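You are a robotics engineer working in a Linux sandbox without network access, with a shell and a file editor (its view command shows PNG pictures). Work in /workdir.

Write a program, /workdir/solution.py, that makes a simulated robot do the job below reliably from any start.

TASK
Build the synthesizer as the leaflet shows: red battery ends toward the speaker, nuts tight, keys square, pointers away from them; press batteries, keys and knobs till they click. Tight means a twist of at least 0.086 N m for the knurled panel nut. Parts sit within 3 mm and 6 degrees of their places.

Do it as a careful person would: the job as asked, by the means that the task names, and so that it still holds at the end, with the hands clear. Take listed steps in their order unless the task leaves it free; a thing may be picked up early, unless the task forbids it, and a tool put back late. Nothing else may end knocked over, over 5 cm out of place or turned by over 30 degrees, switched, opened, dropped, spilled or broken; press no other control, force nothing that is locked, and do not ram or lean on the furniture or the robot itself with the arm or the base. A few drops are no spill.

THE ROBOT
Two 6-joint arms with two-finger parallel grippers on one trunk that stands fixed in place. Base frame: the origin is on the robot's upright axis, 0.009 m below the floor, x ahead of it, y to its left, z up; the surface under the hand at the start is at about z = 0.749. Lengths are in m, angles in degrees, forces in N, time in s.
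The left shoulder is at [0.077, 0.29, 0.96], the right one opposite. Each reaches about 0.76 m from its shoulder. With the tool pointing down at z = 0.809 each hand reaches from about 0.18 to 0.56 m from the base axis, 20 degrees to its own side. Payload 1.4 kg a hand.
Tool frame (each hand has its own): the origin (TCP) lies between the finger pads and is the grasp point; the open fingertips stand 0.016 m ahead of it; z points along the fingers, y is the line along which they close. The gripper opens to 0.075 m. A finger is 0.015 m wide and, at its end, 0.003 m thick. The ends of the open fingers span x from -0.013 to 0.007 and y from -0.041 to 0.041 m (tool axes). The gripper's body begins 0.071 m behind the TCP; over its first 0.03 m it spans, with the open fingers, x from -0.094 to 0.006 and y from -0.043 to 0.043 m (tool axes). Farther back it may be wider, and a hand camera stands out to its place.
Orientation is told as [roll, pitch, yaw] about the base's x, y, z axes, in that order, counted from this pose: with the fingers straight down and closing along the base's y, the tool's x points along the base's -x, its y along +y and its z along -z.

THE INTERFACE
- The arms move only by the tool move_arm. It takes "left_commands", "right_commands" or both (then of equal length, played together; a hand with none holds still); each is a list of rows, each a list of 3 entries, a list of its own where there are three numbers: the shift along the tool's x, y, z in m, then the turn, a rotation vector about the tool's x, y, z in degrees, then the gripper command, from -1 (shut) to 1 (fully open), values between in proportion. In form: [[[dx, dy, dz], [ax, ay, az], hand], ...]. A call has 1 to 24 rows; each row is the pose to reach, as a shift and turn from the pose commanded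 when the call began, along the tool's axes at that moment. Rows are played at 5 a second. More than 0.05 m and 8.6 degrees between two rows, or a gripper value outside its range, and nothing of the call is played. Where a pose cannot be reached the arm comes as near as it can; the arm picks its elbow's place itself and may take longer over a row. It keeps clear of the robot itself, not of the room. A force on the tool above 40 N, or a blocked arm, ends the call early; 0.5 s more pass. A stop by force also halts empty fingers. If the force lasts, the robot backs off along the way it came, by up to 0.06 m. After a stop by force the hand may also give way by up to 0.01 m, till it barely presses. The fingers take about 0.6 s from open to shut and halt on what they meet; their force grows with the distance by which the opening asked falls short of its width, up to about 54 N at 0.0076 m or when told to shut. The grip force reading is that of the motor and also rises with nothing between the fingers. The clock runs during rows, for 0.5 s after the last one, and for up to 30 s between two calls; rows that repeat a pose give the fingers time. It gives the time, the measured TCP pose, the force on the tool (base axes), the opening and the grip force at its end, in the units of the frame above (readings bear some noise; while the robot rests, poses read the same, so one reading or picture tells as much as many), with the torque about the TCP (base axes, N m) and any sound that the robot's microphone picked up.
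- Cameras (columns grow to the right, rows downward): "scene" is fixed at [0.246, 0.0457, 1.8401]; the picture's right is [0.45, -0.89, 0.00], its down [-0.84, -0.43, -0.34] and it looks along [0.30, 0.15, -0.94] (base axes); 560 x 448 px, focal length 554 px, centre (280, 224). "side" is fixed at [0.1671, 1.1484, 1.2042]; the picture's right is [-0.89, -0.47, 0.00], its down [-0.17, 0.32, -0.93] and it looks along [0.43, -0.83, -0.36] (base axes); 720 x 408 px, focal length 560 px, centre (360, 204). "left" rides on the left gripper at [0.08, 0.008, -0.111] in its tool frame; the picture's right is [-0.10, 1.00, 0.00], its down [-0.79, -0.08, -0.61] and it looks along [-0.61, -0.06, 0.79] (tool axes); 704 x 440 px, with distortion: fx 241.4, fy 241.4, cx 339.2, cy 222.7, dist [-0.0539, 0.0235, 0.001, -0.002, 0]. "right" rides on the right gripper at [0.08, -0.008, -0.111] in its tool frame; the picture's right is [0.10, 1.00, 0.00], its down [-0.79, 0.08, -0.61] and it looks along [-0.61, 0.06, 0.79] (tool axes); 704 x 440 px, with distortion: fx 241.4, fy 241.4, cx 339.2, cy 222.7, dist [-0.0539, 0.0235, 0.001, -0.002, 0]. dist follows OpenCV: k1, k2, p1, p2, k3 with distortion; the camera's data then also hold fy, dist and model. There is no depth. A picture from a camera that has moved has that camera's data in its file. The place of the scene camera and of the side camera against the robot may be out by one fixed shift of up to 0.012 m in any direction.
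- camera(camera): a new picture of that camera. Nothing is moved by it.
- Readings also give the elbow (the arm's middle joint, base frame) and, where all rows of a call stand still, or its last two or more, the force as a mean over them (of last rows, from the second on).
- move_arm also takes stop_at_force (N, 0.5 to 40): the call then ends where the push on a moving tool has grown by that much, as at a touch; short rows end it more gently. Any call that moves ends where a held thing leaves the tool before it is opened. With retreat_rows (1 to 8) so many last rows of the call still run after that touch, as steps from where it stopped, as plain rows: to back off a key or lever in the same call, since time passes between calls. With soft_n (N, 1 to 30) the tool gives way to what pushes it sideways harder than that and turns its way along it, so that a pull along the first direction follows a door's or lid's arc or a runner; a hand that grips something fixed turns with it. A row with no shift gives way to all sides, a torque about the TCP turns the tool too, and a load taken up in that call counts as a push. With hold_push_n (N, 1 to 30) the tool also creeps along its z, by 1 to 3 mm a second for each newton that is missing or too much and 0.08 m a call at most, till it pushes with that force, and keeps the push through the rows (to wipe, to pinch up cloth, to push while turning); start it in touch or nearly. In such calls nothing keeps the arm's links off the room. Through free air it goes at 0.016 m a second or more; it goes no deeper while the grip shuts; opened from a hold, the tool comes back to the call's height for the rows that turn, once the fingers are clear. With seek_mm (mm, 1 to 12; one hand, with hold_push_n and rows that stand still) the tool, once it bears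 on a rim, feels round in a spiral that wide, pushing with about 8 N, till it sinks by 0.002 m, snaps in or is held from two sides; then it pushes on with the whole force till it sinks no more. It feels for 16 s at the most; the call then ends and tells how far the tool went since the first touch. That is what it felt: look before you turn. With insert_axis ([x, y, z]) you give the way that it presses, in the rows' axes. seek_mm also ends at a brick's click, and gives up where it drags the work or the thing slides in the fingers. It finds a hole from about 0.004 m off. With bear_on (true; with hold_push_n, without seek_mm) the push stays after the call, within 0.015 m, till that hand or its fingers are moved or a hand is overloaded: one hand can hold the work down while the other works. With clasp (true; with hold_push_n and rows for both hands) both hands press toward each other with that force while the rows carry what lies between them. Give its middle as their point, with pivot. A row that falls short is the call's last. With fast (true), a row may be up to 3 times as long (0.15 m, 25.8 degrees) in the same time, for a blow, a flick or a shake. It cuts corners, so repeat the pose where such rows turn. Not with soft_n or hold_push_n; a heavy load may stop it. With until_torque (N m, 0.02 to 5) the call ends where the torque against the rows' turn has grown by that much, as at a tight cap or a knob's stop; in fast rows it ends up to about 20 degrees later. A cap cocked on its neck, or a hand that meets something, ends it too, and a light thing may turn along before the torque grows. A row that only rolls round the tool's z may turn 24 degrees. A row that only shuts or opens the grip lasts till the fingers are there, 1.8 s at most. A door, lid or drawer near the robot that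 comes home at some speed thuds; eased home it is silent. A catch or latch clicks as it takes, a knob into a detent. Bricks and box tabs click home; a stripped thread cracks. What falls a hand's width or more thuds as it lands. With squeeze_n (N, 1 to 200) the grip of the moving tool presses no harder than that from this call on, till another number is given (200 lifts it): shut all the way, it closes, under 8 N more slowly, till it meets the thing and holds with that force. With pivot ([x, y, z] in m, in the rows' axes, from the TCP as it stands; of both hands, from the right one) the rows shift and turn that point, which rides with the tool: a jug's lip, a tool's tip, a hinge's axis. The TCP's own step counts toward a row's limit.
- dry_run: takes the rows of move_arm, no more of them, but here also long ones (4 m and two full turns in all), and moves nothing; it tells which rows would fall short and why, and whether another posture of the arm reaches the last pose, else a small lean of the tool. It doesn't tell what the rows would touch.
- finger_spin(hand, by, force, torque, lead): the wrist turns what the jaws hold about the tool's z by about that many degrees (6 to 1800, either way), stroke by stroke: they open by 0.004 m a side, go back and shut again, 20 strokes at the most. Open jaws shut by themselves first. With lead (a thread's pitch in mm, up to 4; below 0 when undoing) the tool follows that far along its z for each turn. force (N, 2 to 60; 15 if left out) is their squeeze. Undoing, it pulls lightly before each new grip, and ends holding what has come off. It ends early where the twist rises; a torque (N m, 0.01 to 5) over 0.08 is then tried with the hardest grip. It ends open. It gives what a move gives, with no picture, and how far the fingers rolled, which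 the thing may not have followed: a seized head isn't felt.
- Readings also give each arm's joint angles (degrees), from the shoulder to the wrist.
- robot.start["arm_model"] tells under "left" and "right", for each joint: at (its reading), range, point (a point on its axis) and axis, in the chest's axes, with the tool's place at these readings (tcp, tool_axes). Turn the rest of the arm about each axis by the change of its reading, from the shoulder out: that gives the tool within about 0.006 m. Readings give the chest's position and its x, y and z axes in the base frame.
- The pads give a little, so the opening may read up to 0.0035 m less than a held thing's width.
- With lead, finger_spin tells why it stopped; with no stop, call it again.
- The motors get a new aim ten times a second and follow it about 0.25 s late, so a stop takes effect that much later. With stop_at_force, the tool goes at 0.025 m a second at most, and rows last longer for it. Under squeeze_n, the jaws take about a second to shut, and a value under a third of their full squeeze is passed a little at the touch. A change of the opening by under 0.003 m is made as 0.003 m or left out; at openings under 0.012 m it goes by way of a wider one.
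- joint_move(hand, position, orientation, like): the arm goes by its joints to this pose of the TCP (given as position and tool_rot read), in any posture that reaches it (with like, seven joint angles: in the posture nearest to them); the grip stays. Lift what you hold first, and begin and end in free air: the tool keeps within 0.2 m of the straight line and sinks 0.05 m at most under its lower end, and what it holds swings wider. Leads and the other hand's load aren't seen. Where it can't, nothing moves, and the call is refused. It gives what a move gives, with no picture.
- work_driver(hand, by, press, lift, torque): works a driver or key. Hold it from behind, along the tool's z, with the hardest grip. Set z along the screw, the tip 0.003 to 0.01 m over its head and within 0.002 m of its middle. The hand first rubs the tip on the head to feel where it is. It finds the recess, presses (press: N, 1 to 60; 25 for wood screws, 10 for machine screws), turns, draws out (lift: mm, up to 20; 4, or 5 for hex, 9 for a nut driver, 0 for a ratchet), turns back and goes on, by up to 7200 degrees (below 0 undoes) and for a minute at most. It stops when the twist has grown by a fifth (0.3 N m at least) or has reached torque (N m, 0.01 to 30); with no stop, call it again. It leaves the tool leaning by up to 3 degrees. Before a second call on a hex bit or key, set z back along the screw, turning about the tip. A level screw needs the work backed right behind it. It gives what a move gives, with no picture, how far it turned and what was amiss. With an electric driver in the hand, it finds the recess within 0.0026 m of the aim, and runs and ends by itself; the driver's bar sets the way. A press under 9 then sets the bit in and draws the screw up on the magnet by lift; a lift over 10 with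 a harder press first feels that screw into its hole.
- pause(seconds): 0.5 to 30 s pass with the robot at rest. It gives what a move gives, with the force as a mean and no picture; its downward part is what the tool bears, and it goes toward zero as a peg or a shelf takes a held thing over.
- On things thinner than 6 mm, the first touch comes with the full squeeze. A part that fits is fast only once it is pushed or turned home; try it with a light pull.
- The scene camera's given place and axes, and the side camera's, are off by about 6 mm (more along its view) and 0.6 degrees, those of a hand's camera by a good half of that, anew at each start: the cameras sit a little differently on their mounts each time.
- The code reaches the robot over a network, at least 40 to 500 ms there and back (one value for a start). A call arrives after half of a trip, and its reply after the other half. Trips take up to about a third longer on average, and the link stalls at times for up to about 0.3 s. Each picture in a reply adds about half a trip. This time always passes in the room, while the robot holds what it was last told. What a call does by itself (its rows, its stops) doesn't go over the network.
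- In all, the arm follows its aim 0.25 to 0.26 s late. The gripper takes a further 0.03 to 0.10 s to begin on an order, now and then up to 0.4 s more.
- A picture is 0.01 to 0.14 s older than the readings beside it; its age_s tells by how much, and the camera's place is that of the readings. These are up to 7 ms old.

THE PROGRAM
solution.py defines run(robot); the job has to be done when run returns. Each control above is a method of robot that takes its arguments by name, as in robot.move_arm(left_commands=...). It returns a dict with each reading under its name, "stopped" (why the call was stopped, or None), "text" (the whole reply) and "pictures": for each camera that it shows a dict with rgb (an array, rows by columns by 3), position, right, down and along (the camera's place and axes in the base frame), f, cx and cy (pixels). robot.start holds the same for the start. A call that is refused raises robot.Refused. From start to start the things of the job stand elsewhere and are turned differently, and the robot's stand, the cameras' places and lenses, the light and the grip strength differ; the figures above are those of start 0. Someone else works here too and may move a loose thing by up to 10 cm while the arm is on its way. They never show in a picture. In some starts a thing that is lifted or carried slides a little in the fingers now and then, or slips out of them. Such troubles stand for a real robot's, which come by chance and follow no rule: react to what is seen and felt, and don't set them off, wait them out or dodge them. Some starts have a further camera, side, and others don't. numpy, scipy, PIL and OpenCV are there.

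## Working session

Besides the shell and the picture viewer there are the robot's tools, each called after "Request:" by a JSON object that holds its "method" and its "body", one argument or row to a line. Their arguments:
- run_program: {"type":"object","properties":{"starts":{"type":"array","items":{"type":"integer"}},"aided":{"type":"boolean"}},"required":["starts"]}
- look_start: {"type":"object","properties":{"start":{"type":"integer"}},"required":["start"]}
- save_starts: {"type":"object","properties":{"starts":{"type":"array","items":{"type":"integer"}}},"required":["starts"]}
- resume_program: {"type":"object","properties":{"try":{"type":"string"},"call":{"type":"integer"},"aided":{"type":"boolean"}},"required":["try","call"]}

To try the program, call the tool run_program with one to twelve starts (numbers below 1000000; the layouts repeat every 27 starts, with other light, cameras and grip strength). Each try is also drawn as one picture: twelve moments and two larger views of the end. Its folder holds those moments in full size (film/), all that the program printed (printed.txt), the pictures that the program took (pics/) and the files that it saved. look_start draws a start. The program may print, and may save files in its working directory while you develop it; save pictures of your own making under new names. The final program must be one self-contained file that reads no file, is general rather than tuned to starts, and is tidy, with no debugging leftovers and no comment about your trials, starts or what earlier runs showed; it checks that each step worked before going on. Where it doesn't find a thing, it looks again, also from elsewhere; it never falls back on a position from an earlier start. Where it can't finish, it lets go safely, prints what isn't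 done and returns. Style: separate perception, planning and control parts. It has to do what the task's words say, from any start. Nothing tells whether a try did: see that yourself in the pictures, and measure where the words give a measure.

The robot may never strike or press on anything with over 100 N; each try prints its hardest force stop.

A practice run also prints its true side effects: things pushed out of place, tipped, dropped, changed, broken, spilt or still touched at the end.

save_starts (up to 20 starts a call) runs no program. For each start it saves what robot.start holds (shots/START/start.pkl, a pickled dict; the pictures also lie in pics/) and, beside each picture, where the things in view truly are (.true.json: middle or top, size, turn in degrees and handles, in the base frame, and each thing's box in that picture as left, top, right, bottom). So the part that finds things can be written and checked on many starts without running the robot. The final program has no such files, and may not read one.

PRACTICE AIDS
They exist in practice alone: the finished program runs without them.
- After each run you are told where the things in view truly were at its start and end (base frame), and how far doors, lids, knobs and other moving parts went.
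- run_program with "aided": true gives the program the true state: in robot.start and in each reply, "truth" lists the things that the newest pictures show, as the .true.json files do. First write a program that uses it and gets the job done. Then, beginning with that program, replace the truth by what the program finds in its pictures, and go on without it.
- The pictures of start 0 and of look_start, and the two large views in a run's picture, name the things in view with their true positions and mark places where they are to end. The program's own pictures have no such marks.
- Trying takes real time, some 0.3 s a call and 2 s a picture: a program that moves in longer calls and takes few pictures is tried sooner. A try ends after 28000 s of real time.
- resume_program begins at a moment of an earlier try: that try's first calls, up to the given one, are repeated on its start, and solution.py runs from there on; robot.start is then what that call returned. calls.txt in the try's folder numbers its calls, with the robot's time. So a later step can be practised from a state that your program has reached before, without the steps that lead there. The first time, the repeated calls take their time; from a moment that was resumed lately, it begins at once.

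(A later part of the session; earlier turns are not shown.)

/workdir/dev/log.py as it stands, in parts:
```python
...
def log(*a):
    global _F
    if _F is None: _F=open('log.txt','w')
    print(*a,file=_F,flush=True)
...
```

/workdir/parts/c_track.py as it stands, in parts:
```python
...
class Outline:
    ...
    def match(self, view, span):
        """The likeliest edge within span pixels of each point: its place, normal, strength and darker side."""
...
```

```bash
cd /workdir && cat parts/c_track.py
```

```text
# =============================================================================
# Perception 1: fitting a shape's edges to a picture
# =============================================================================

class Picture:
    """A camera's picture and its lens. Points are given in the camera's frame."""

    def __init__(self, data):
        self.smooth = cv2.GaussianBlur(data["rgb"].astype(np.float32), (0, 0), 0.7)
        self.size = np.array(self.smooth.shape[1::-1])
        self.focal, self.centre = data["f"], np.array([data["cx"], data["cy"]])
        self.distortion = np.array(data.get("dist", np.zeros(5)), float)
        axes = Rotation.from_matrix(np.transpose([data["right"], data["down"], data["along"]]))
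        self.reported = pose(axes.as_matrix(), np.multiply(data["position"], 1000))
        self.covered = np.zeros(self.smooth.shape[:2], np.uint8)

    def project(self, points):
        x, y = np.moveaxis(points[..., :2] / np.maximum(points[..., 2:], 1), -1, 0)
        k1, k2, p1, p2, k3 = self.distortion
        r = np.minimum(x * x + y * y, 6)
        gain = 1 + r * (k1 + r * (k2 + r * k3)) + np.clip(2 * (p1 * y + p2 * x), -0.1, 0.1)
        return np.stack([x * gain + p2 * r, y * gain + p1 * r], -1) * self.focal + self.centre

    def rays(self, pixels):
        flat = (np.reshape(pixels, (-1, 1, 2)) - self.centre) / self.focal
        return np.c_[cv2.undistortPoints(flat, np.eye(3), self.distortion)[:, 0], np.ones(len(flat))]

    def sample(self, pixels, image=None):
        """Colours at a two-dimensional array of pixel positions."""
        return cv2.remap(self.smooth if image is None else image, pixels.astype(np.float32), None,
                         cv2.INTER_LINEAR, borderMode=cv2.BORDER_REPLICATE)

    def log_blur(self, pixels):
        return cv2.GaussianBlur(cv2.log(self.smooth + 25), (0, 0), pixels)

    def shows(self, points):
        pixels = self.project(points)
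        inside = (points[..., Z] > 20) & (pixels > 3).all(-1) & (pixels < self.size - 4).all(-1)
        column, row = pixels[inside].astype(int).T
        inside[inside] = self.covered[row, column] == 0
        return inside

    def cover(self, shape, view):
        """Marks where the camera's own gripper hides the view."""
        for solid in shape.solids:
            points = carry(view, solid.points)
            if points[:, Z].min() > 5:
                between = (points[:, None] + points[None]).reshape(-1, 3) / 2
                cv2.fillConvexPoly(self.covered, cv2.convexHull(self.project(between).round().astype(np.int32)), 1)
        self.covered[int(0.7 * self.size[1]):] = 1
        self.covered = cv2.dilate(self.covered, np.ones((5, 5), np.uint8))


def trace(placed, rays):
    """Depth and colour that rays from the camera meet among (shape, view) pairs."""
    depth, colour = np.full(len(rays), np.inf), np.full((len(rays), 3), np.nan)
    directions = unit(rays)
    for shape, view in placed:
        middle = view[:3, 3]
        if (directions @ middle).max() ** 2 > middle @ middle - shape.radius ** 2:
            shape.cast(-middle @ view[:3, :3], rays @ view[:3, :3], depth, colour)
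    return depth, colour


class Outline:
    """Points on those edges of a shape that a picture should show, view being its pose in the camera."""
    FEWEST = 8

    def __init__(self, picture, shape, view, others, spacing):
        self.picture = picture
        first, second = (shape.sides @ inv(view)[:, 3] > 0).T
        shown = (first != second) | (first & second & shape.sharp)
        edges = shape.edges[shown]
        ends = np.clip(picture.project(carry(view, edges)), -300, 1000)
        counts = norm(ends[:, 0] - ends[:, 1], axis=1) * shape.weights[shown] / spacing
        run = np.r_[0, np.cumsum(counts)]
        marks = np.arange(0.5, run[-1])
        index = np.searchsorted(run, marks) - 1
        along = edges[index, 1] - edges[index, 0]
        self.points = edges[index, 0] + along * ((marks - run[index]) / counts[index])[:, None]
        self.along, self.contrast = unit(along), np.zeros_like(along)
        self.keep(picture.shows(carry(view, self.points)))
        if len(self.points):
            self.drop_hidden(view, [(shape, view)] + others)
        self.share = len(self.points) / max(len(marks), 1)
        self.usable = len(self.points) >= self.FEWEST

    def keep(self, which):
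        self.points, self.along, self.contrast = self.points[which], self.along[which], self.contrast[which]

    def drop_hidden(self, view, placed):
        """Also notes which way the colour should change across each edge, where that is known."""
        pixels, normals = self.in_picture(view)
        beside = self.picture.rays([pixels - 0.8 * normals, pixels + 0.8 * normals])
        depth, colour = trace(placed, np.vstack([carry(view, self.points), beside]))
        _, before, after = np.split(colour, 3)
        dark_before, dark_after = (side[:, 0] == COLOURS["rubber"][0] for side in (before, after))
        change = np.nan_to_num(after - before)
        hue = change - 0.8 * change.mean(1, keepdims=True)
        on_felt = (before[:, :1] == COLOURS["felt"][0]) | (after[:, :1] == COLOURS["felt"][0])
        change = np.where((norm(hue, axis=1, keepdims=True) > 55) | on_felt, hue, change)
        change += 200.0 * (dark_before * 1 - dark_after)[:, None]
        self.contrast = unit(change) * (norm(change, axis=1, keepdims=True) > 50)
        self.keep((depth[:len(pixels)] > 0.997) & ~(dark_before & dark_after))

    def in_picture(self, view):
        pixels, ahead = self.picture.project(carry(view, [self.points, self.points + 0.1 * self.along]))
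        return pixels, unit(ahead - pixels)[:, ::-1] * [1, -1]

    def motion(self, view, directions):
        """How far each point moves along a direction in the picture, for each part of a twist."""
        points = carry(view, self.points)
        pull = np.c_[directions, -(directions * points[:, :2]).sum(1) / points[:, Z]]
        pull = pull * self.picture.focal / points[:, 2:] @ view[:3, :3]
        return np.c_[pull, np.cross(self.points, pull)]

    def match(self, view, span):
        """The likeliest edge within span pixels of each point: its place, normal, strength and darker side."""
        pixels, normals = self.in_picture(view)
        steps = np.arange(-span - 1.5, span + 1.6, 0.5)
        line = pixels[:, None] + normals[:, None] * steps[:, None]
        profile = sum(self.picture.sample(line + normals[:, None, ::-1] * [k, -k]) for k in (-1, 0, 1)) / 3
        change = profile[:, 2:] - profile[:, :-2]
        slope = norm(change, axis=2)
        middle, steps = slope[:, 1:-1], steps[2:-2]
        peak = (middle >= slope[:, 2:]) & (middle > slope[:, :-2]) & (middle > 4)
        # In shadow the brightness may change the wrong way, but the hue still changes as it should.
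        hue = (profile - profile.mean(2, keepdims=True)) / (profile.mean(2, keepdims=True) + 25)
        in_colour, in_hue = (np.einsum("ijk,ik->ij", a, self.contrast) for a in (change[:, 1:-1], hue[:, 3:-1] - hue[:, 1:-3]))
        peak &= (in_colour >= 0.3 * middle * self.contrast.any(1)[:, None]) | (in_hue > 0.03)
        relative = (middle / (profile[:, 2:-2].mean(2) + 25)) ** 2
        strength = peak * relative / (relative + 0.01)
        best = (strength * np.exp(-0.85 * (steps / span) ** 2)).argmax(1)
        rows = np.arange(len(best))
        low, top, high = (slope[rows, best + k] for k in range(3))
        offset = steps[best] + 0.25 * np.clip((low - high) / np.minimum(low - 2 * top + high, -1e-6), -1, 1)
        darker = np.tanh((profile[rows, best] - profile[rows, best + 4]).mean(1) / 40)
        return pixels + normals * offset[:, None], normals, strength[rows, best], darker


def likeness(picture, shape, view, others):
    """The share of a shape's visible area that has about the hue it should have."""
    grid = np.mgrid[-1:1:13j, -1:1:13j, :1].reshape(3, -1).T
    rays = view[:3, 3] + 0.8 * shape.radius * grid
    depth, colour = trace([(shape, view)], rays)
    shown = (depth < trace(others, rays)[0]) & picture.shows(rays)
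    if not shown.any():
        return 0
    seen, wanted = np.log([picture.sample(picture.project(rays[None, shown]))[0] + 25, np.nan_to_num(colour[shown]) + 25])
    seen, wanted = seen - seen.mean(1, keepdims=True), wanted - wanted.mean(1, keepdims=True)
    along = (seen * unit(wanted)).sum(1)
    return np.where(norm(wanted, axis=1) < 0.2, norm(seen, axis=1) < 0.3,
                    (along > 0.85 * norm(seen, axis=1)) & (along > 0.3 * norm(wanted, axis=1))).mean()


Fit = namedtuple("Fit", "score view share information pull")
USUAL_SPILL, SPILL_DOUBT = 0.2, 0.3


def refine(picture, shape, others, expected, spread, view):
    """Moves a view till the shape's edges lie on the picture's, held to the expected view by its spread.

    Light spills over edges toward their darker side; by how many pixels is fitted along with the view.
    """
    spacing = np.clip(shape.radius * picture.focal / norm(view[:3, 3]) / 12, 1.2, 3)
    stiffness, spill = block_diag(inv(spread + doubt(0.3, 0.1)), SPILL_DOUBT ** -2), USUAL_SPILL
    for spans in ((3.5, 2.5), (2, 2)):
        outline = Outline(picture, shape, view, others, spacing)
        if not outline.usable:
            return Fit(0, view, 0, None, None)
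        trust = 12 / (1 + len(outline.points) / 40)
        for span in spans:
            found, normals, strength, darker = outline.match(view, span)
            motion = np.c_[outline.motion(view, normals), darker]
            for _ in range(3):
                miss = ((found - picture.project(carry(view, outline.points))) * normals).sum(1) - spill * darker
                weighted = motion.T * trust * strength / (1 + (miss / (0.4 * span)) ** 2) ** 2
                information, pull = weighted @ motion, weighted @ miss
                strayed = np.r_[twist_between(expected, view), spill - USUAL_SPILL]
                step = np.linalg.solve(information + stiffness, pull - stiffness @ strayed)
                view, spill = moved(view, step[:6]), spill + step[6]
    pull -= information @ step
    information -= np.outer(information[6], information[6]) / (information + stiffness)[6, 6]
    return Fit((strength * np.exp(-0.8 * miss ** 2)).mean(), view, outline.share, information[:6, :6], pull[:6])


def likely_views(picture, shape, others, expected, spread):
    """A coarse-to-fine random search for the few views, within the spread, that lie best on edges."""
    outline = Outline(picture, shape, expected, others, 2)
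    if not outline.usable:
        return [expected]
    random = np.random.default_rng(len(outline.points))
    outline.keep(random.permutation(len(outline.points))[:160])
    pixels, normals = (a.astype(np.float32) for a in outline.in_picture(expected))
    root = np.linalg.cholesky(spread + doubt(0.1, 0.01))
    motion = np.stack([outline.motion(expected, normals * 0 + axis) for axis in np.eye(2)], 1).reshape(-1, 6) @ root
    metric = motion.T @ motion / len(pixels)
    reach = np.sqrt(np.trace(metric))
    if reach < 1.5:
        return [expected]
    guesses = np.vstack([np.zeros(6), 1.3 * random.normal(size=(int(min(100 * reach, 1500)), 6))])
    known, contrast = outline.contrast.any(1), outline.contrast.astype(np.float32)
    for blur in np.repeat([b for b in (3.5, 2.4, 1.6) if b < reach / 4] + [1.0], 2):
        image = picture.log_blur(blur)
        places = pixels + (guesses @ motion.T).astype(np.float32).reshape(len(guesses), -1, 2)
        across = normals * np.float32(blur)
        change = picture.sample(places + across, image) - picture.sample(places - across, image)
        slope = np.where(known, np.einsum("ijk,jk->ij", change, contrast).clip(0),
                         np.sqrt(np.einsum("ijk,ijk->ij", change, change)))
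        merit = (slope / (slope + 0.25)).mean(1) - 0.001 * (guesses ** 2).sum(1)
        best = guesses[np.argsort(-merit)[:int(np.clip(2 * reach, 8, 30))]]
        jitter = np.linalg.cholesky(inv(2 * np.eye(6) + 0.75 * metric / blur ** 2))
        guesses = np.vstack([best, np.repeat(best, 20, 0) + random.normal(size=(20 * len(best), 6)) @ jitter.T])
    distinct = []
    for guess in best:
        if all((guess - other) @ metric @ (guess - other) > 6 for other in distinct):
            distinct.append(guess)
    return [moved(expected, root @ guess) for guess in distinct[:3]]


def locate(picture, shape, others, expected, spread):
    fits = [refine(picture, shape, others, expected, spread, view)
            for view in likely_views(picture, shape, others, expected, spread)]
    return max(fits, key=lambda fit: fit.score)


# =============================================================================
# Perception 2: one Kalman filter over the arms' errors and all poses
# =============================================================================

class Belief:
    """The joint covariance of members that each own some slots and can be corrected."""

    def __init__(self):
        self.covariance = np.zeros((0, 0))
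        self.members = []

    def enrol(self, member, covariance):
        size = len(self.covariance)
        self.covariance = np.pad(self.covariance, (0, len(covariance)))
        self.covariance[size:, size:] = covariance
        self.members.append(member)
        return slice(size, size + len(covariance))

    def fade(self, slots, memory, noise):
        """Keeps that share of the errors in these slots and adds fresh ones."""
        self.covariance[slots] *= np.reshape(memory, (-1, 1))
        self.covariance[:, slots] *= memory
        self.covariance[slots, slots] += noise

    def expect(self, camera, body):
        """A body's view in a camera, how it depends on the slots, and its spread."""
        place = body.pose
        sensitivity = adjoint(inv(place)) @ (body.sensitivity() - camera.sensitivity())
        return inv(camera.pose) @ place, sensitivity, sensitivity @ self.covariance @ sensitivity.T

    def surprise(self, camera, body, fit):
        """By how many standard deviations a fit differs from what was expected."""
        view, _, spread = self.expect(camera, body)
        spread = spread + doubt(0.7, 0.35)
        push = np.linalg.solve(np.eye(6) + fit.information @ spread,
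                               fit.information @ twist_between(view, fit.view) + fit.pull)
        return np.sqrt(push @ spread @ push)

    def fuse(self, camera, body, fit):
        total = np.zeros(len(self.covariance))
        for _ in range(3):
            view, sensitivity, spread = self.expect(camera, body)
            gain = self.covariance @ sensitivity.T @ inv(np.eye(6) + fit.information @ spread)
            step = gain @ (fit.information @ (sensitivity @ total - twist_between(fit.view, view)) + fit.pull) - total
            for member in self.members:
                member.correct(step[member.slots])
            total += step
            if abs(step).max() < 1:
                break
        shrunk = self.covariance - gain @ fit.information @ (sensitivity @ self.covariance)
        self.covariance = (shrunk + shrunk.T) / 2


class Body:
    """A thing with a pose in its parent, which is an arm, another body or None."""

    def __init__(self, belief, name, shape=None):
        self.belief, self.name, self.shape = belief, name, shape
        self.kind = name.split()[-1]
        self.parent, self.local = None, np.eye(4)
        self.slots = belief.enrol(self, np.zeros((6, 6)))

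    def put(self, parent, local, spread):
        self.parent, self.local = parent, local
        self.belief.fade(self.slots, 0, spread)
        return self

    def loosen(self, spread):
        self.belief.fade(self.slots, 1, spread)

    def correct(self, step):
        if step.any():
            self.local = moved(self.local, step)

    @property
    def pose(self):
        return self.local if self.parent is None else self.parent.pose @ self.local

    def sensitivity(self):
        result = np.zeros((6, len(self.belief.covariance))) if self.parent is None else self.parent.sensitivity()
        result[:, self.slots] = adjoint(self.pose)
        return result


class ArmModel:
    """Where a tool truly is, reckoned from the left shoulder: the arm sits askew, its joints are off their readings."""
    MOUNT_PITCH = -0.9
    MOUNT_DOUBT = {"left": (0, (0.3, 0.5, 0)), "right": ((9, 6, 6), (0.3, 0.5, 0.5))}
    OFFSET_DOUBT = (0.3, 0.4, 0.5, 2.2, 2, 2.5)
    SAG = np.array([0, 0.06, 0.05, 0.2, 0, 0])
    PLAY = np.array([0, 0, 0, 0.11, 0.17, 0])
    WANDER = np.array([0.15, 0.08, 0.08, 0.15, 0.2, 0.15])

    def __init__(self, belief, side):
        self.belief, self.side = belief, side
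        self.mount = Body(belief, "mount").put(None, shift(*SHOULDERS[side]) @ turn(Y, self.MOUNT_PITCH),
                                               doubt(*self.MOUNT_DOUBT[side]))
        self.errors = np.zeros((2, 6))
        self.slots = belief.enrol(self, np.diag(np.r_[self.OFFSET_DOUBT, self.WANDER] ** 2))
        self.reading, self.opening = np.zeros(6), 0.0
        self.sag = self.frames = None
        self.read(self.reading, self.opening)

    def read(self, joints, opening):
        """New readings. The more the joints have moved, the less is known of their wander."""
        travel = abs(joints - self.reading)
        memory = np.exp(-travel - travel.max() / 10)
        self.belief.fade(slice(self.slots.stop - 6, self.slots.stop), memory,
                         np.diag((1 - memory ** 2) * self.WANDER ** 2))
        self.errors[1] *= memory
        self.reading, self.opening, self.sag = joints, opening, self.sag_at(joints)
        self.correct(np.zeros(12))

    def sag_at(self, joints):
        torques = gravity_torques(joint_frames(self.side, joints))
        return self.SAG * torques + self.PLAY * np.tanh(torques / 0.05)

    def correct(self, step):
        self.errors += step.reshape(2, 6)
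        self.frames = joint_frames(self.side, self.reading + self.errors.sum(0) + self.sag)

    @property
    def askew(self):
        return self.mount.pose @ shift(*-SHOULDERS[self.side])

    @property
    def pose(self):
        return self.askew @ self.frames[-1]

    def sensitivity(self):
        result = self.mount.sensitivity()
        result[:, self.slots] = np.tile(np.radians(joint_twists(self.askew @ self.frames)), 2)
        return result

    def reading_for(self, tool):
        """The joint readings at which the tool truly has this pose; roughly, for a stack of poses."""
        joints = solve_joints(self.side, inv(self.askew) @ tool) - self.errors.sum(0)
        return joints - (self.sag_at(joints) if joints.ndim == 1 else self.sag)
```

```bash
cd /workdir && grep -an 'INJECT' runs/027_start114/log.txt runs/027_start117/log.txt runs/027_start108/log.txt runs/027_start111/log.txt; for r in 114 117 108 111; do echo "=== $r"; grep -a -A7 'INJECT' runs/027_start$r/log.txt | grep -av 'see_load\|ease\|move_arm' | cut -c1-120; done
```

```text
runs/027_start114/log.txt:57:!! INJECT plinth 55 51 -1
runs/027_start114/log.txt:169:!! INJECT plinth 54 219 2
runs/027_start114/log.txt:274:!! INJECT plinth 39 185 6
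runs/027_start114/log.txt:758:!! INJECT plinth 21 58 -8
runs/027_start117/log.txt:60:!! INJECT plinth 63 57 2
runs/027_start117/log.txt:161:!! INJECT plinth 35 185 -3
runs/027_start117/log.txt:258:!! INJECT plinth 53 141 -5
runs/027_start117/log.txt:537:!! INJECT plinth 46 310 -3
runs/027_start117/log.txt:672:!! INJECT plinth 15 317 6
runs/027_start108/log.txt:73:!! INJECT plinth 62 228 -6
runs/027_start108/log.txt:202:!! INJECT plinth 34 86 -7
runs/027_start108/log.txt:283:!! INJECT plinth 41 322 -1
runs/027_start108/log.txt:559:!! INJECT plinth 49 192 1
runs/027_start108/log.txt:1078:!! INJECT plinth 38 44 8
runs/027_start111/log.txt:58:!! INJECT plinth 23 61 0
runs/027_start111/log.txt:164:!! INJECT plinth 51 276 -6
runs/027_start111/log.txt:251:!! INJECT plinth 59 349 -4
runs/027_start111/log.txt:553:!! INJECT plinth 26 122 3
runs/027_start111/log.txt:686:!! INJECT plinth 19 150 -2
=== 114
!! INJECT plinth 55 51 -1
> fit battery Move(0.5 left w14 t0 x0 final to [358. 308. 769.] -91) #82 t184
     see #84 plinth NO 0.08/0.46
!! fit Displaced the plinth isn't where it was #84
> recover #84 t187
> lay battery Move(0.0 left w14 t0 x0 relay to [287. 530. 748.] -36) #85 t189
     see #87 battery 0.70/0.48
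--
!! INJECT plinth 54 219 2
> fit circuit board Move(0.5 left w13 t0 x0 final to [279. 315. 782.] -88) #229 t552
     see #231 plinth NO 0.05/0.74
!! fit Displaced the plinth isn't where it was #231
> recover #231 t555
> lay circuit board Move(0.0 left w13 t0 x0 relay to [412. 288. 740.] -90) #232 t557
     see #234 board 0.65/0.79
--
!! INJECT plinth 39 185 6
> fit nut Move(15.6 left w18 t40 x-8 final to [298. 430. 801.] -69) #376 t906
     see #379 panel 0.43/0.69
     see #379 board 0.60/0.12
     see #379 plinth 0.60/0.20
     see #381 nut 0.83/0.53
     see #381 panel 0.51/0.62
--
!! INJECT plinth 21 58 -8
> fit green knob Move(0.8 left w18 t0 x0 final to [342. 225. 803.] -24) #1027 t2495
     see #1030 panel NO 0.07/0.72
     see #1030 board NO 0.13/0.17
     see #1030 plinth NO 0.10/0.11
!! fit Displaced the plinth isn't where it was #1030
> recover #1030 t2503
> lay green knob Move(0.0 left w18 t0 x0 relay to [497.  47. 756.] 146) #1031 t2506
=== 117
!! INJECT plinth 63 57 2
> fit battery Move(0.4 left w14 t5 x-1 final to [398. 174. 768.] -88) #85 t179
     see #87 plinth NO 0.08/0.52
!! fit Displaced the plinth isn't where it was #87
> recover #87 t183
> lay battery Move(0.0 left w14 t5 x-1 relay to [445. 514. 753.] 14) #88 t185
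     see #90 battery 0.82/0.42
--
!! INJECT plinth 35 185 -3
> fit circuit board Move(0.7 left w13 t5 x-0 final to [344. 172. 780.] -93) #216 t466
     see #218 plinth NO 0.19/0.78
!! fit Displaced the plinth isn't where it was #218
> recover #218 t469
> lay circuit board Move(0.0 left w13 t5 x-0 relay to [484. 108. 738.] -120) #219 t471
     see #221 board 0.71/0.78
--
!! INJECT plinth 53 141 -5
> fit nut Move(0.3 left w18 t0 x0 final to [392. 294. 800.] 10) #352 t780
     see #354 panel NO 0.03/0.88
     see #354 board NO 0.04/0.27
     see #354 plinth NO 0.06/0.26
!! fit Displaced the plinth isn't where it was #354
> recover #354 t784
> lay nut Move(0.0 left w18 t0 x0 relay to [293. -24. 744.] 0) #355 t786
--
!! INJECT plinth 46 310 -3
> fit green knob Move(2.8 right w18 t10 x2 final to [320.  94. 801.] -94) #717 t1654
     see #719 panel NO 0.05/0.56
     see #719 board NO 0.19/0.17
     see #719 plinth NO 0.03/0.12
!! fit Displaced the plinth isn't where it was #719
> recover #719 t1659
> lay green knob Move(0.0 right w18 t10 x2 relay to [ 510. -324.  747.] -80) #720 t1661
--
!! INJECT plinth 15 317 6
> fit key Move(0.5 left w18 t0 x0 final to [312. 204. 801.] 96) #871 t2004
     see #873 panel 0.45/0.75
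     see #873 board 0.57/0.19
     see #873 plinth 0.57/0.34
     see #877 key 0.50/0.51
     see #877 panel 0.72/0.59
=== 108
!! INJECT plinth 62 228 -6
> fit battery Move(0.3 left w14 t0 x0 final to [327. 257. 778.] -111) #106 t219
     see #108 plinth NO 0.06/0.46
!! fit Displaced the plinth isn't where it was #108
> recover #108 t222
> lay battery Move(0.0 left w14 t0 x0 relay to [424. 327. 757.] -60) #109 t224
     see #111 battery 0.76/0.44
--
!! INJECT plinth 34 86 -7
> fit circuit board Move(0.6 left w13 t0 x0 final to [368. 131. 793.] -112) #288 t588
     see #290 plinth NO 0.13/0.46
!! fit Displaced the plinth isn't where it was #290
> recover #290 t592
> lay circuit board Move(0.0 left w13 t0 x0 relay to [388. 432. 751.] -90) #291 t594
     see #293 board 0.72/0.49
--
!! INJECT plinth 41 322 -1
> fit nut Move(1.5 left w18 t0 x0 final to [336. 231. 812.] -91) #394 t816
     see #396 panel NO 0.08/0.90
     see #396 board NO 0.20/0.31
     see #396 plinth NO 0.05/0.27
!! fit Displaced the plinth isn't where it was #396
> recover #396 t820
> lay nut Move(0.0 left w18 t0 x0 relay to [517.  53. 757.] 4) #397 t822
--
!! INJECT plinth 49 192 1
> fit green knob Move(1.9 right w18 t0 x0 final to [346. 167. 815.] -105) #743 t1677
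!! fit Setback out of reach #743
> recover #743 t1677
> lay green knob Move(0.0 right w18 t0 x0 relay to [ 507. -145.  768.] -89) #744 t1679
     see #746 knob 0.74/0.67
--
!! INJECT plinth 38 44 8
> fit key Move(0.3 left w18 t0 x0 final to [362. 233. 815.] -8) #1315 t3176
     see #1317 panel NO 0.10/0.70
     see #1317 board NO 0.10/0.16
     see #1317 plinth NO 0.10/0.35
!! fit Displaced the plinth isn't where it was #1317
> recover #1317 t3179
> lay key Move(0.0 left w18 t0 x0 relay to [341. -36. 757.] 32) #1318 t3180
=== 111
!! INJECT plinth 23 61 0
> fit battery Move(0.5 left w14 t0 x0 final to [366. 231. 778.] -90) #85 t203
     see #87 plinth 0.60/0.51
     see #90 battery 0.78/0.51
     see #90 plinth 0.65/0.39
--
!! INJECT plinth 51 276 -6
> fit circuit board Move(0.4 left w13 t0 x0 final to [295. 165. 792.] -96) #229 t548
     see #231 plinth NO 0.04/0.76
!! fit Displaced the plinth isn't where it was #231
> recover #231 t551
> lay circuit board Move(0.0 left w13 t0 x0 relay to [412. 144. 749.] -90) #232 t553
     see #234 board 0.66/0.78
--
!! INJECT plinth 59 349 -4
> fit nut Move(1.4 left w18 t0 x0 final to [343. 231. 810.] 146) #349 t831
     see #352 panel NO 0.09/0.91
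     see #352 board NO 0.12/0.25
     see #352 plinth NO 0.22/0.19
!! fit Displaced the plinth isn't where it was #352
> recover #352 t839
> lay nut Move(0.0 left w18 t0 x0 relay to [443. -47. 763.] 2) #353 t841
--
!! INJECT plinth 26 122 3
> fit green knob Move(2.8 right w18 t10 x2 final to [381. 166. 813.] -86) #735 t1896
!! fit Setback out of reach #735
> recover #735 t1896
> lay green knob Move(0.0 right w18 t10 x2 relay to [ 342. -167.  758.] 1) #736 t1897
     see #738 knob 0.73/0.64
--
!! INJECT plinth 19 150 -2
> fit key Move(0.3 left w18 t0 x0 final to [343. 270. 813.] 89) #917 t2348
     see #919 panel NO 0.10/0.65
     see #919 board NO 0.13/0.13
     see #919 plinth 0.45/0.40
     see #923 key 0.48/0.47
```

```bash
cd /workdir && sed -n 274,330p runs/027_start114/log.txt | cut -c1-170; echo ......; sed -n 672,740p runs/027_start117/log.txt | cut -c1-170
```

```text
!! INJECT plinth 39 185 6
> fit nut Move(15.6 left w18 t40 x-8 final to [298. 430. 801.] -69) #376 t906
     see #379 panel 0.43/0.69
     see #379 board 0.60/0.12
     see #379 plinth 0.60/0.20
     see #381 nut 0.83/0.53
   see_load True [ 0.4  0.3 -0.1  0.3  0.9  0.5]
     see #381 panel 0.51/0.62
     see #381 board 0.49/0.11
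     see #381 plinth 0.65/0.12
   ease 2 [1.4 1.4 0.6] o0
   fit False 
     see #385 panel 0.51/0.65
     see #385 board 0.57/0.12
     see #385 plinth 0.67/0.12
     see #385 nut NO 0.23/0.59
> inspect nut  #385 t927
     sight nut 0 0.29@291,381,t57 0.09@312,446,t90
     sight nut 51 0.58@322,301,t90 0.44@318,339,t0
     sight nut 0 0.24@284,155,t90 0.12@332,327,t90
     sight nut 51 0.47@324,216,t90 0.46@325,217,t90
> survey #399 t967
     sight red knob 0 0.69@357,-72,t0 0.03@743,420,t90
     sight yellow knob 0 0.76@526,-106,t0 0.08@176,180,t90
     sight green knob 0 0.68@497,46,t0 0.12@320,96,t0
     sight blue knob 0 0.81@320,96,t0 0.14@760,388,t0
     sight key 0 0.79@558,118,t0 0.76@584,-80,t0 0.72@564,68,t0 0.69@571,19,t0 0.68@578,-31,t0 0.00@254,-438,t0
     sight nut 0 0.61@490,-41,t0 0.23@580,-96,t90 0.20@376,633,t90
     sight nut 51 0.52@321,218,t0 0.48@324,218,t0
   survey  
      left tray in table [468.8 581.1   0. ] [5.8 0.  0. ] 
      right tray in table [554.   17.6   0. ] [7.7 0.  0. ] 
      plinth in table [313.4 313.1   0. ] [-90.   0.   0.] [true d [-12.6  43.1   5.1] yaw -0.0 tilt 0]
      battery in plinth [-8.   0.  28.7] [0. 0. 0.] [true d [-12.6 -18.9   3.8] yaw 1.0 tilt 89]
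      battery in plinth [-70.    0.   28.7] [0. 0. 0.] [true d [-12.6  43.1   3.8] yaw 1.0 tilt 89]
      speaker in plinth [68.   0.  28.2] [0. 0. 0.] [true d [-11.6  42.1   5.3] yaw 25.0 tilt 0]
      circuit board in plinth [-0.1  0.  42.5] [-0.  -0.1  0.2] [true d [-12.6  42.2   5.5] yaw -0.0 tilt 0]
      front panel in plinth [-0.  -0.5 52. ] [0.  0.1 0.1] [true d [-12.1  42.1   5.6] yaw 0.0 tilt 0]
      nut in table [489.8 -40.8  14.8] [-6.1  0.1  0.1] [true d [-8.2  2.2  4.8] yaw 172.9 tilt 0]
      nut in None [322.1 301.3  63.4] [ -30.8   90.  -164.9] 
      red knob in table [357.  -71.5   8.1] [-134.7   -0.1    0. ] [true d [-9.   1.5  5.1] yaw -0.7 tilt 0]
      yellow knob in table [ 526.1 -106.3   16.7] [41.5  0.1  0.1] [true d [-7.9  1.7  5.8] yaw 0.5 tilt 0]
      green knob in table [497.3  46.1  16.4] [146.5   0.2   0.2] [true d [-8.7  2.1  5.4] yaw -0.5 tilt 0]
      blue knob in table [320.   96.3   8. ] [-86.9   0.    0. ] 
      key in table [557.7 118.4  14.2] [97.6  0.3 -0.2] [true d [-9.3  2.4  4.3] yaw -179.4 tilt 0]
      key in table [584.1 -80.   14.4] [97.2  0.   0. ] [true d [-7.9  2.   4.5] yaw -179.8 tilt 0]
      key in table [564.4  68.3  14.3] [ 7.5 -0.  -0.2] [true d [-8.6  2.3  4.4] yaw 90.5 tilt 0]
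      key in table [571.1  19.1  14.4] [ 7.5 -0.1 -0.2] [true d [-7.9  2.1  4.5] yaw 90.5 tilt 0]
      key in table [577.6 -30.6  14.8] [ 7.5 -0.1 -0.1] [true d [-8.4  2.4  4.9] yaw 90.5 tilt 0]
> survey #441 t1048
     sight red knob 0 0.68@357,-72,t0 -0.02@743,409,t90
     sight yellow knob 0 0.72@525,-105,t0 0.09@175,170,t90
     sight green knob 0 0.66@497,45,t0 0.12@320,97,t0
     sight blue knob 0 0.79@320,97,t0 0.04@758,386,t0
     sight key 0 0.80@564,69,t0 0.80@557,119,t0 0.75@583,-80,t0 0.74@577,-30,t0 0.70@570,18,t0 -0.00@274,-424,t0
     sight nut 0 0.58@489,-41,t0 0.15@375,633,t90 0.11@156,172,t90
     sight nut 51 0.51@321,218,t0 0.46@323,218,t0
......
!! INJECT plinth 15 317 6
> fit key Move(0.5 left w18 t0 x0 final to [312. 204. 801.] 96) #871 t2004
     see #873 panel 0.45/0.75
     see #873 board 0.57/0.19
     see #873 plinth 0.57/0.34
     see #877 key 0.50/0.51
   see_load True [-0.9  0.2  0.9  0.2  4.9 -0.5]
     see #877 panel 0.72/0.59
     see #877 board 0.66/0.19
     see #877 plinth 0.69/0.27
   ease 2 [-0.5 -0.6  4. ] o0
  # 879 move_arm 2027.6  ['heard: snap']
   press  snapped True
   fit True 
     see #883 panel 0.69/0.63
     see #883 board 0.69/0.19
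     see #883 plinth 0.63/0.34
     see #883 key 0.86/1.00
   sits True [  -0.2    0.    -1.1    1.     1.1 -179.8] [true d [9.4 1.6 1.3] yaw -89.6 tilt 0]
   sits True [  -0.2    0.    -1.1    1.     1.1 -179.8] [true d [9.4 1.6 1.3] yaw -89.6 tilt 0]
> install key  #883 t2031
> inspect key  #883 t2031
     sight key 0 0.70@477,-34,t0
   inspect  key in table [476.6 -34.3   6.1] [20.9 -0.  -0. ][true d [10.6  1.7  2.3] yaw 179.9 tilt 0]
   sits False [209.6 148.7 -57.1  -0.   -0.  111.7] [true d [10.6  1.7  2.3] yaw 179.9 tilt 0]
> pick key Move(2.8 right w18 t0 x0 relay to [328. -48. 745.] 90) #889 t2044
     see #892 key 0.66/1.00
     see #895 key 0.66/1.00
   ease 8 [1.4 1.5 2.7] 
   ease 8 [1.1 1.6 3. ] 
   ease 8 [1.6 3.6 2.5] 
   ease 8 [0.8 2.4 5.4] 
   ease 8 [1.5 3.2 4.9] 
   grip 17.2 
> lay key Move(2.8 right w18 t0 x0 relay to [328. -48. 745.] 90) #902 t2083
     see #904 key 0.73/0.47
   see_load True [-3.   0.   0.7  0.1  5.  -0.2]
   ease 5 [-0.1  0.3  1. ] 
> inspect key  #907 t2095
     sight key 0 0.80@329,-47,t0 0.28@214,-63,t90
   inspect  key in table [329.4 -46.8   6.1] [-0.5 -0.1 -0.2][true d [10.4  1.2  2.3] yaw 89.5 tilt 0]
   sits False [224.8   0.7 -57.1  -0.1  -0.3  90.1] [true d [10.4  1.2  2.3] yaw 89.5 tilt 0]
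> pick key Move(0.3 left w18 t0 x0 final to [331. 178. 801.] -1) #913 t2104
     see #916 key 0.78/1.00
     see #918 key 0.55/1.00
   grip 17.2 
> fit key Move(0.3 left w18 t0 x0 final to [331. 178. 801.] -1) #921 t2126
     see #923 panel 0.73/0.58
     see #923 board 0.71/0.18
     see #923 plinth 0.64/0.27
     see #927 key NO 0.39/0.48
   see_load False [-0.3  0.   0.8  0.   0.1  0. ]
     see #927 panel 0.71/0.56
     see #927 board 0.79/0.17
     see #927 plinth 0.66/0.28
   ease 2 [-0.2 -0.6  3.7] o0
  # 930 move_arm 2147.4  ['heard: snap']
   press  snapped True
   fit True 
     see #934 panel 0.72/0.58
     see #934 board 0.68/0.17
     see #934 plinth 0.65/0.27
     see #934 key 0.87/1.00
   sits True [-0.3  0.2 -1.6  0.1  1.1 90.3] [true d [11.   2.   0.8] yaw 90.6 tilt 0]
   sits True [-0.3  0.2 -1.6  0.1  1.1 90.3] [true d [11.   2.   0.8] yaw 90.6 tilt 0]
> install key  #934 t2151
> inspect key  #934 t2151
     sight key 0 0.66@578,-57,t0 0.18@559,-52,t0
   inspect  key in table [577.8 -56.9  14.5] [72.5  0.1 -0.2][true d [9.8 2.1 2.7] yaw 89.5 tilt 0]
```

```bash
cd /workdir && cat > tools/sc.py <<'E'
# distribution of top-layer scores by step
import re,glob,sys,collections,numpy as np
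D=collections.defaultdict(list)
for f in sorted(glob.glob('runs/02[67]*/log.txt')):
    st=int(f.split('start')[1].split('/')[0])
    if '027' in f and st%3==0: continue
    step=None; first=False; seen=set()
    for l in open(f,errors='ignore'):
        if 'EXPERIMENT' in l: break
        if l.startswith('> '): step=' '.join([l.split()[1],l.split('Move')[0].split('#')[0].split()[-1]]); first=True
        m=re.match(r'\s+see #(\d+) (panel|board|plinth) (NO )?([\d.]+)/([\d.]+)',l)
        if m and step.split()[0] in('fit','push_home','tighten'):
            if step.split()[1]==m[2]: continue
            if m[1] in seen: continue
            seen.add(m[1]); D[(step,m[2],first)].append((float(m[4]),float(m[5]),f[5:-8],m[1])); first=False
for k,v in sorted(D.items()):
    v.sort(); print(k,len(v),np.percentile([x[0] for x in v],[5,50]).round(2),v[:3])
E
python tools/sc.py
```

```text
('fit battery', 'plinth', False) 72 [0.62 0.71] [(0.55, 0.38, '026_start75', '186'), (0.58, 0.37, '026_start75', '182'), (0.6, 0.49, '026_start75', '192')]
('fit battery', 'plinth', True) 32 [0.65 0.72] [(0.62, 0.49, '026_start75', '179'), (0.64, 0.48, '026_start53', '191'), (0.65, 0.46, '026_start53', '159')]
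('fit board', 'plinth', False) 35 [0.   0.58] [(0.0, 0.0, '026_start44', '221'), (0.0, 0.0, '026_start71', '213'), (0.0, 0.0, '026_start82', '212')]
('fit board', 'plinth', True) 16 [0.6 0.7] [(0.6, 0.76, '026_start53', '272'), (0.6, 0.77, '027_start116', '184'), (0.61, 0.76, '026_start90', '247')]
('fit key', 'panel', False) 170 [0.59 0.68] [(0.54, 0.46, '027_start116', '1025'), (0.54, 0.49, '027_start116', '1031'), (0.56, 0.47, '026_start90', '959')]
('fit key', 'panel', True) 69 [0.56 0.67] [(0.51, 0.46, '026_start90', '955'), (0.53, 0.52, '027_start116', '1021'), (0.54, 0.37, '027_start115', '655')]
('fit knob', 'panel', False) 155 [0.59 0.74] [(0.52, 0.62, '027_start116', '678'), (0.55, 0.55, '026_start76', '737'), (0.55, 0.58, '026_start76', '741')]
('fit knob', 'panel', True) 56 [0.61 0.74] [(0.54, 0.52, '027_start112', '550'), (0.58, 0.61, '027_start116', '661'), (0.6, 0.51, '027_start112', '525')]
('fit nut', 'panel', False) 66 [0.66 0.75] [(0.63, 0.83, '026_start76', '457'), (0.65, 0.77, '027_start116', '373'), (0.65, 0.83, '026_start76', '461')]
('fit nut', 'panel', True) 30 [0.65 0.74] [(0.62, 0.87, '026_start76', '453'), (0.63, 0.81, '027_start116', '370'), (0.68, 0.86, '027_start116', '247')]
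('fit panel', 'board', False) 33 [0.   0.69] [(0.0, 0.0, '026_start107', '254'), (0.0, 0.0, '026_start44', '290'), (0.0, 0.0, '026_start53', '327')]
('fit panel', 'board', True) 15 [0.68 0.76] [(0.67, 0.39, '027_start110', '192'), (0.68, 0.48, '026_start75', '288'), (0.71, 0.33, '027_start116', '215')]
('fit speaker', 'plinth', False) 37 [0.61 0.66] [(0.6, 0.53, '026_start75', '215'), (0.6, 0.64, '027_start112', '135'), (0.61, 0.43, '026_start75', '219')]
('fit speaker', 'plinth', True) 16 [0.6  0.65] [(0.59, 0.62, '026_start75', '211'), (0.61, 0.76, '026_start107', '159'), (0.62, 0.74, '027_start112', '132')]
('push_home battery', 'plinth', False) 4 [0.63 0.64] [(0.63, 0.84, '026_start75', '163'), (0.64, 0.84, '026_start75', '136'), (0.64, 0.85, '026_start75', '150')]
('push_home battery', 'plinth', True) 4 [0.65 0.66] [(0.65, 0.83, '026_start75', '152'), (0.66, 0.82, '026_start75', '126'), (0.66, 0.83, '026_start75', '138')]
('push_home key', 'panel', False) 1 [0.57 0.57] [(0.57, 0.37, '026_start53', '931')]
('push_home key', 'panel', True) 1 [0.62 0.62] [(0.62, 0.41, '026_start53', '924')]
('push_home knob', 'panel', False) 3 [0.62 0.72] [(0.61, 0.51, '027_start116', '715'), (0.72, 0.72, '027_start109', '783'), (0.72, 0.73, '026_start82', '663')]
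('push_home knob', 'panel', True) 3 [0.65 0.72] [(0.64, 0.44, '027_start116', '705'), (0.72, 0.72, '026_start82', '654'), (0.72, 0.72, '027_start109', '775')]
('tighten nut', 'panel', False) 375 [0.49 0.77] [(0.06, 0.17, '026_start75', '377'), (0.26, 0.2, '026_start90', '518'), (0.28, 0.23, '026_start90', '505')]
('tighten nut', 'panel', True) 29 [0.5  0.76] [(0.46, 0.32, '027_start112', '377'), (0.46, 0.36, '026_start90', '487'), (0.57, 0.26, '026_start71', '445')]
```

```bash
cd /workdir && grep -a 'snap' runs/02*/log.txt | grep -av "press  snapped" | grep -av "\['heard: snap'\]" | cut -c1-220 | head; echo; grep -a -B2 "get around" runs/02[67]*/log.txt | cut -c6-110 | head -60; sed -n 1,218p parts/b_shapes.py | grep -n "^[A-Z_, ]* = " ; sed -n '/^def tray_shape/,/^def finger_shape/p' parts/b_shapes.py
```

```text
026_start44/log.txt-     see #633 knob 0.82/1.00
026_start44/log.txt-   ease 8 [ 0.2 -1.1  3.8] 
026_start44/log.txt:!! pick Setback the fingers don't get around the yellow knob #636

026_start53/log.txt-   ease 8 [0.3 1.6 3.3] 
026_start53/log.txt-     see #81 battery 0.73/0.91
026_start53/log.txt:!! pick Setback the fingers don't get around the battery #85

026_start53/log.txt-     see #115 battery 0.75/0.92
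026_start53/log.txt-   ease 8 [ 1.1 -1.5  4.7] 
026_start53/log.txt:!! pick Setback the fingers don't get around the battery #118

026_start90/log.txt-   ease 8 [ 4.2 -3.1  7.8] 
026_start90/log.txt-   ease 8 [ 4.4 -4.   9.5] 
026_start90/log.txt:!! pick Setback the fingers don't get around the key #785

026_start90/log.txt-   ease 8 [3.8 1.8 8.5] 
026_start90/log.txt-   ease 8 [ 5.8  1.9 10.5] 
026_start90/log.txt:!! pick Setback the fingers don't get around the key #830

026_start98/log.txt-     see #312 nut 0.69/0.72
026_start98/log.txt-   ease 8 [ 2.4 -2.3  5.7] 
026_start98/log.txt:!! pick Setback the fingers don't get around the nut #315

027_start108/log.txt-   ease 8 [-1.8 -0.8  5.8] 
027_start108/log.txt-   ease 8 [-2.2 -1.1  7.6] 
027_start108/log.txt:!! pick Setback the fingers don't get around the key #1238

027_start108/log.txt-     see #1254 key 0.62/0.98
027_start108/log.txt-   ease 8 [3.  0.9 8.5] 
027_start108/log.txt:!! pick Setback the fingers don't get around the key #1257

027_start108/log.txt-   ease 8 [-0.5 -1.3  5.8] 
027_start108/log.txt-   ease 8 [-0.6 -1.5  7.5] 
027_start108/log.txt:!! pick Setback the fingers don't get around the key #1274

027_start114/log.txt-     see #307 panel 0.75/0.77
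027_start114/log.txt-   ease 8 [ 2.1 -1.9  3.9] 
027_start114/log.txt:!! pick Setback the fingers don't get around the front panel #310

027_start116/log.txt-     see #730 key 0.57/0.80
027_start116/log.txt-   ease 8 [-8.6 -1.6  9.2] 
027_start116/log.txt:!! pick Setback the fingers don't get around the key #733

027_start116/log.txt-   ease 8 [ 4.1 -0.4 25.2] 
027_start116/log.txt-   ease 8 [ 5.4 -0.6 27.5] 
027_start116/log.txt:!! pick Setback the fingers don't get around the key #799

027_start117/log.txt-   ease 8 [ 3.1 -3.3  6.2] 
027_start117/log.txt-   ease 8 [ 3.9 -4.2  8.4] 
027_start117/log.txt:!! pick Setback the fingers don't get around the key #851
5:COLOURS = {
94:STUDS = (-118, 118)
95:HOLDERS = (-70, -8)
96:SPEAKER_RING = 68
97:KEY_PLACES = [(x, -14) for x in (-80, -40, 0, 40, 80)]
98:KNOB_PLACES = {"red": (-60, 13), "yellow": (-20, 13), "green": (20, 13), "blue": (60, 13)}
99:TRAY_HEIGHT = 8
102:SEATS = [*shift(HOLDERS, 0, 28.7), shift(SPEAKER_RING, 0, 28.2), shift(z=42.3), shift(z=51.7), *shift(STUDS, 0, 61.2),
104:SYMMETRIES = {"battery": turn(X, range(-30, 31, 10)), "speaker": turn(Z, range(0, 360, 15)),
107:CLEAR_OF_SEAT = {"battery": 16, "speaker": 12, "board": 28, "panel": 20, "nut": 16, "knob": 17, "key": 15}
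108:SUNK_IN = {"battery": 6.3, "speaker": 3, "board": 5, "panel": 5.5, "nut": 6.5, "knob": 5.5, "key": 3.5}
109:LONG_KINDS = ("tray", "plinth", "board", "panel")
110:CLICKING = ("battery", "knob", "key")
111:ON_STEMS = ("nut", "knob", "key")
112:NUT_PITCH, NUT_TRAVEL, NUT_TWIST, STROKE = 0.7, 5, 0.15, 94
191:FINGER = np.array([[14, 5.6, -5, 0, 2.7], [-12, 5.3, -27.8, 0.5, 7.5],
193:FINGERTIP = 14.5
def tray_shape(side):
    """Its felt floor and the wooden rests for the parts."""
    floor, pine = TRAY_HEIGHT, {"colour": "pine", "weight": 0.5}
    solids = [block(0, 0, 273, 260.5, 0, floor, creases=True, weight=0.3),
              block(0, 0, 264, 251, floor, floor + 0.05, "felt", weight=0.3)]
    if side == "right":
        return Shape(solids + [block(93.6, y, 48, 6.7, floor, 18, **pine) for y in (-100.7, 100.7)])
    solids += [block(49, y, 41, 7.2, floor, 18, **pine) for y in (-75.5, 75.5)]
    solids += [drum(-60.2, -90.5, 16.8, floor, 11.7, **pine), drum(-60.2, -90.5, 11.7, 11.7, 11.75, weight=0.5)]
    for y in (78.7, -7.1):
        solids += [block(-85.1, y, 11, 44, floor, 10.8, **pine)]
        solids += [block(-85.1 + a, y + b, 3, 6, floor, 18.3, **pine) for a in (-9, 9) for b in (-17, 17)]
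    return Shape(solids)


# A finger from tip to root: z, front x, back x, inner y and outer y from the pad's plane.
FINGER = np.array([[14, 5.6, -5, 0, 2.7], [-12, 5.3, -27.8, 0.5, 7.5],
                   [-51.4, 5.9, -65, 3.9, 23.1], [-66, 5.7, -65, 2.8, 23.6]])
FINGERTIP = 14.5


@functools.cache
def finger_shape(opening):
```

```bash
cd /workdir && cat tools/st.py tools/blk.py; grep -a -B12 "get around" runs/027_start108/log.txt runs/027_start117/log.txt runs/026_start90/log.txt | grep -a "inspect  \|pick\|ease\|see" | cut -d- -f2- | cut -c1-130
```

```text
exec(open('/workdir/tools/replay.py').read())
import shutil,types
def snap(sc):
    names={id(b):i for i,b in enumerate(sc.belief.members)}
    return [sc.belief.covariance.copy()]+[(names.get(id(b.parent)),b.local.copy()) if hasattr(b,'local') else (b.errors.copy(),b.reading,b.opening) for b in sc.belief.members]
def rebuild(run):
    """replays the run's own solution and stores the state before each picture"""
    os.makedirs('/tmp/rp',exist_ok=True); G={}; exec(open(f'/workdir/runs/{run}/solution.py').read(),G); R=Fake(run); f=open(f'/workdir/runs/{run}/states.pkl','wb'); o=G['Scene'].shot
    def shot(s,side,d): pickle.dump((R.n,snap(s)),f); return o(s,side,d)
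    G['Scene'].shot=shot; os.chdir('/tmp/rp')
    try: G['main'](R)
    except End: pass
    os.chdir('/workdir'); f.close()
class Run:
    def __init__(s,run):
        s.start,s.R=records(run); p=f'/workdir/runs/{run}/states.pkl'
        if not os.path.exists(p): rebuild(run)
        f=open(p,'rb'); s.S={}
        try:
            while 1: n,x=pickle.load(f); s.S[n]=x
        except Exception: pass
        s.sc=Scene(s.start)
    def shot(s,n):
        side=s.R[n-1][1]['camera']; sh=s.sc.shot(side,decode(s.R[n-1][2])['pictures'][side]); i=s.sc.belief.members.index(s.sc.arms[side])
        sh=sh._replace(opening=s.S[n][i+1][2]); s.sc.mask_gripper(sh); return sh
    def at(s,n):
        sc=s.sc; S=s.S[n]; M=sc.belief.members
        for b,x in zip(M,S[1:]):
            if len(x)==2: b.parent=None if x[0] is None else M[x[0]]; b.local=x[1].copy()
            else: b.read(x[1],x[2]); b.errors=x[0].copy(); b.correct(np.zeros(12))
        sc.belief.covariance=S[0].astype(float); sc.readings=[r[2] for r in s.R[:n] if r[0]!='camera'][-1]
        return s.shot(n)
    def truth(s,n): return s.R[n-1][2].get('truth')
if __name__=='__main__':
    ims=[];L=[]
    for a in sys.argv[1:]:
        if 'start' in a: r=Run(a); continue
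        a=str(min(r.S,key=lambda k:abs(k-int(a)))); sh=r.at(int(a)); ims.append(draw(r.sc,sh,1.3)[:400]); L.append(a)
    mont(ims,'/tmp/a.png',2,1,L)
# blk.py RUN n : hand pose after call n and its nearest points to things
exec(open('/workdir/tools/st.py').read().split("if __name__")[0])
for a in sys.argv[1:]:
    if 'start' in a: r=Run(a); continue
    n=int(a); k=[k for k in r.S if k<n][-1]; sh=r.at(k); sc=r.sc; sc.readings=r.R[n-1][2]; sc.catch_up(); arm=sc.arms[sh.side]; T=arm.pose
    P,_=hand_points(arm.opening); W=carry(T,P); G={'table':W[:,2]-sc.table.pose[2,3]}
    for i,b in enumerate(sc.known()): G[b.name+str(i)]=b.shape.distance(carry(inv(b.pose),W),40)
    print(n,sh.side,T[:3,3].round(),'x',T[:3,0],'z',T[:3,2],arm.reading.round(),sc.readings[sh.side+'_wrist_force'],sc.readings[sh.side+'_ft_torque'])
    for nm,g in G.items():
        if g.min()<30: print('   ',nm,*[f'{g[m].min():.1f}@{P[m][g[m].argmin()].round()}' for m in (P[:,2]>-20,P[:,2]<-20)])
   inspect  key in table [405.3  71.2   6.1] [40.4  0.1  0. ][true d [ 0.3 -5.8  1.6] yaw 179.4 tilt 0]
> pick key Move(5.6 left w18 t20 x0 relay to [400. 360. 758.] 150) #1231 t2988
     see #1233 key 0.74/1.00
     see #1235 key 0.63/1.00
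   ease 8 [-1.3 -0.8  4.2] 
   ease 8 [-1.8 -0.8  5.8] 
   ease 8 [-2.2 -1.1  7.6] 
runs/027_start108/log.txt:!! pick Setback the fingers don't get around the key #1238
   inspect  key in table [405.1  71.4   6.2] [40.9  0.1 -0. ][true d [ 0.1 -5.6  1.6] yaw 179.9 tilt 0]
> pick key Move(6.7 right w18 t0 x0 relay to [340. -36. 758.] -60) #1246 t3019
     see #1250 key 0.78/1.00
   ease 8 [0.3 1.1 3.6] 
   ease 8 [-2.  -2.4 -4.3] 
     see #1254 key 0.62/0.98
   ease 8 [3.  0.9 8.5] 
runs/027_start108/log.txt:!! pick Setback the fingers don't get around the key #1257
   inspect  key in table [405.1  71.2   6.2] [40.6  0.1  0. ][true d [ 0.1 -5.8  1.6] yaw 179.6 tilt 0]
> pick key Move(7.6 left w18 t20 x0 relay to [400. 360. 758.] 150) #1267 t3068
     see #1269 key 0.72/1.00
     see #1271 key 0.63/1.00
   ease 8 [-0.2 -0.4  3.9] 
   ease 8 [-0.5 -1.3  5.8] 
   ease 8 [-0.6 -1.5  7.5] 
runs/027_start108/log.txt:!! pick Setback the fingers don't get around the key #1274
   inspect  key in table [406.  -32.4   6.2] [46.7  0.2  0.3][true d [11.   0.6  2.5] yaw 0.7 tilt 0]
> pick key Move(0.6 left w18 t0 x0 final to [331. 217. 801.] -1) #839 t1922
     see #844 key 0.80/1.00
   ease 8 [-0.   0.6 -2.8] 
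     see #848 key 0.74/1.00
   ease 8 [ 2.8 -2.6  4.5] 
   ease 8 [ 3.1 -3.3  6.2] 
   ease 8 [ 3.9 -4.2  8.4] 
runs/027_start117/log.txt:!! pick Setback the fingers don't get around the key #851
   inspect  key in table [404.6 -33.    6.2] [46.4  0.1 -0.2][true d [9.6 0.  0.8] yaw 0.4 tilt 0]
> pick key Move(0.5 left w18 t0 x0 final to [330. 217. 800.] -1) #778 t1770
     see #780 key 0.79/1.00
     see #782 key 0.74/1.00
   ease 8 [ 3.2 -2.2  6. ] 
   ease 8 [ 4.2 -3.1  7.8] 
   ease 8 [ 4.4 -4.   9.5] 
runs/026_start90/log.txt:!! pick Setback the fingers don't get around the key #785
   inspect  key in table [474.8 -36.    6.2] [20.8  0.2  0. ][true d [8.8 0.  0.7] yaw 179.8 tilt 0]
> pick key Move(2.9 right w18 t0 x0 relay to [328. -48. 743.] 90) #820 t1857
     see #823 key 0.75/1.00
   ease 8 [-1.7 -1.8 -3.6] 
     see #827 key 0.71/1.00
   ease 8 [2.5 0.8 6.3] 
   ease 8 [3.8 1.8 8.5] 
   ease 8 [ 5.8  1.9 10.5] 
runs/026_start90/log.txt:!! pick Setback the fingers don't get around the key #830
```

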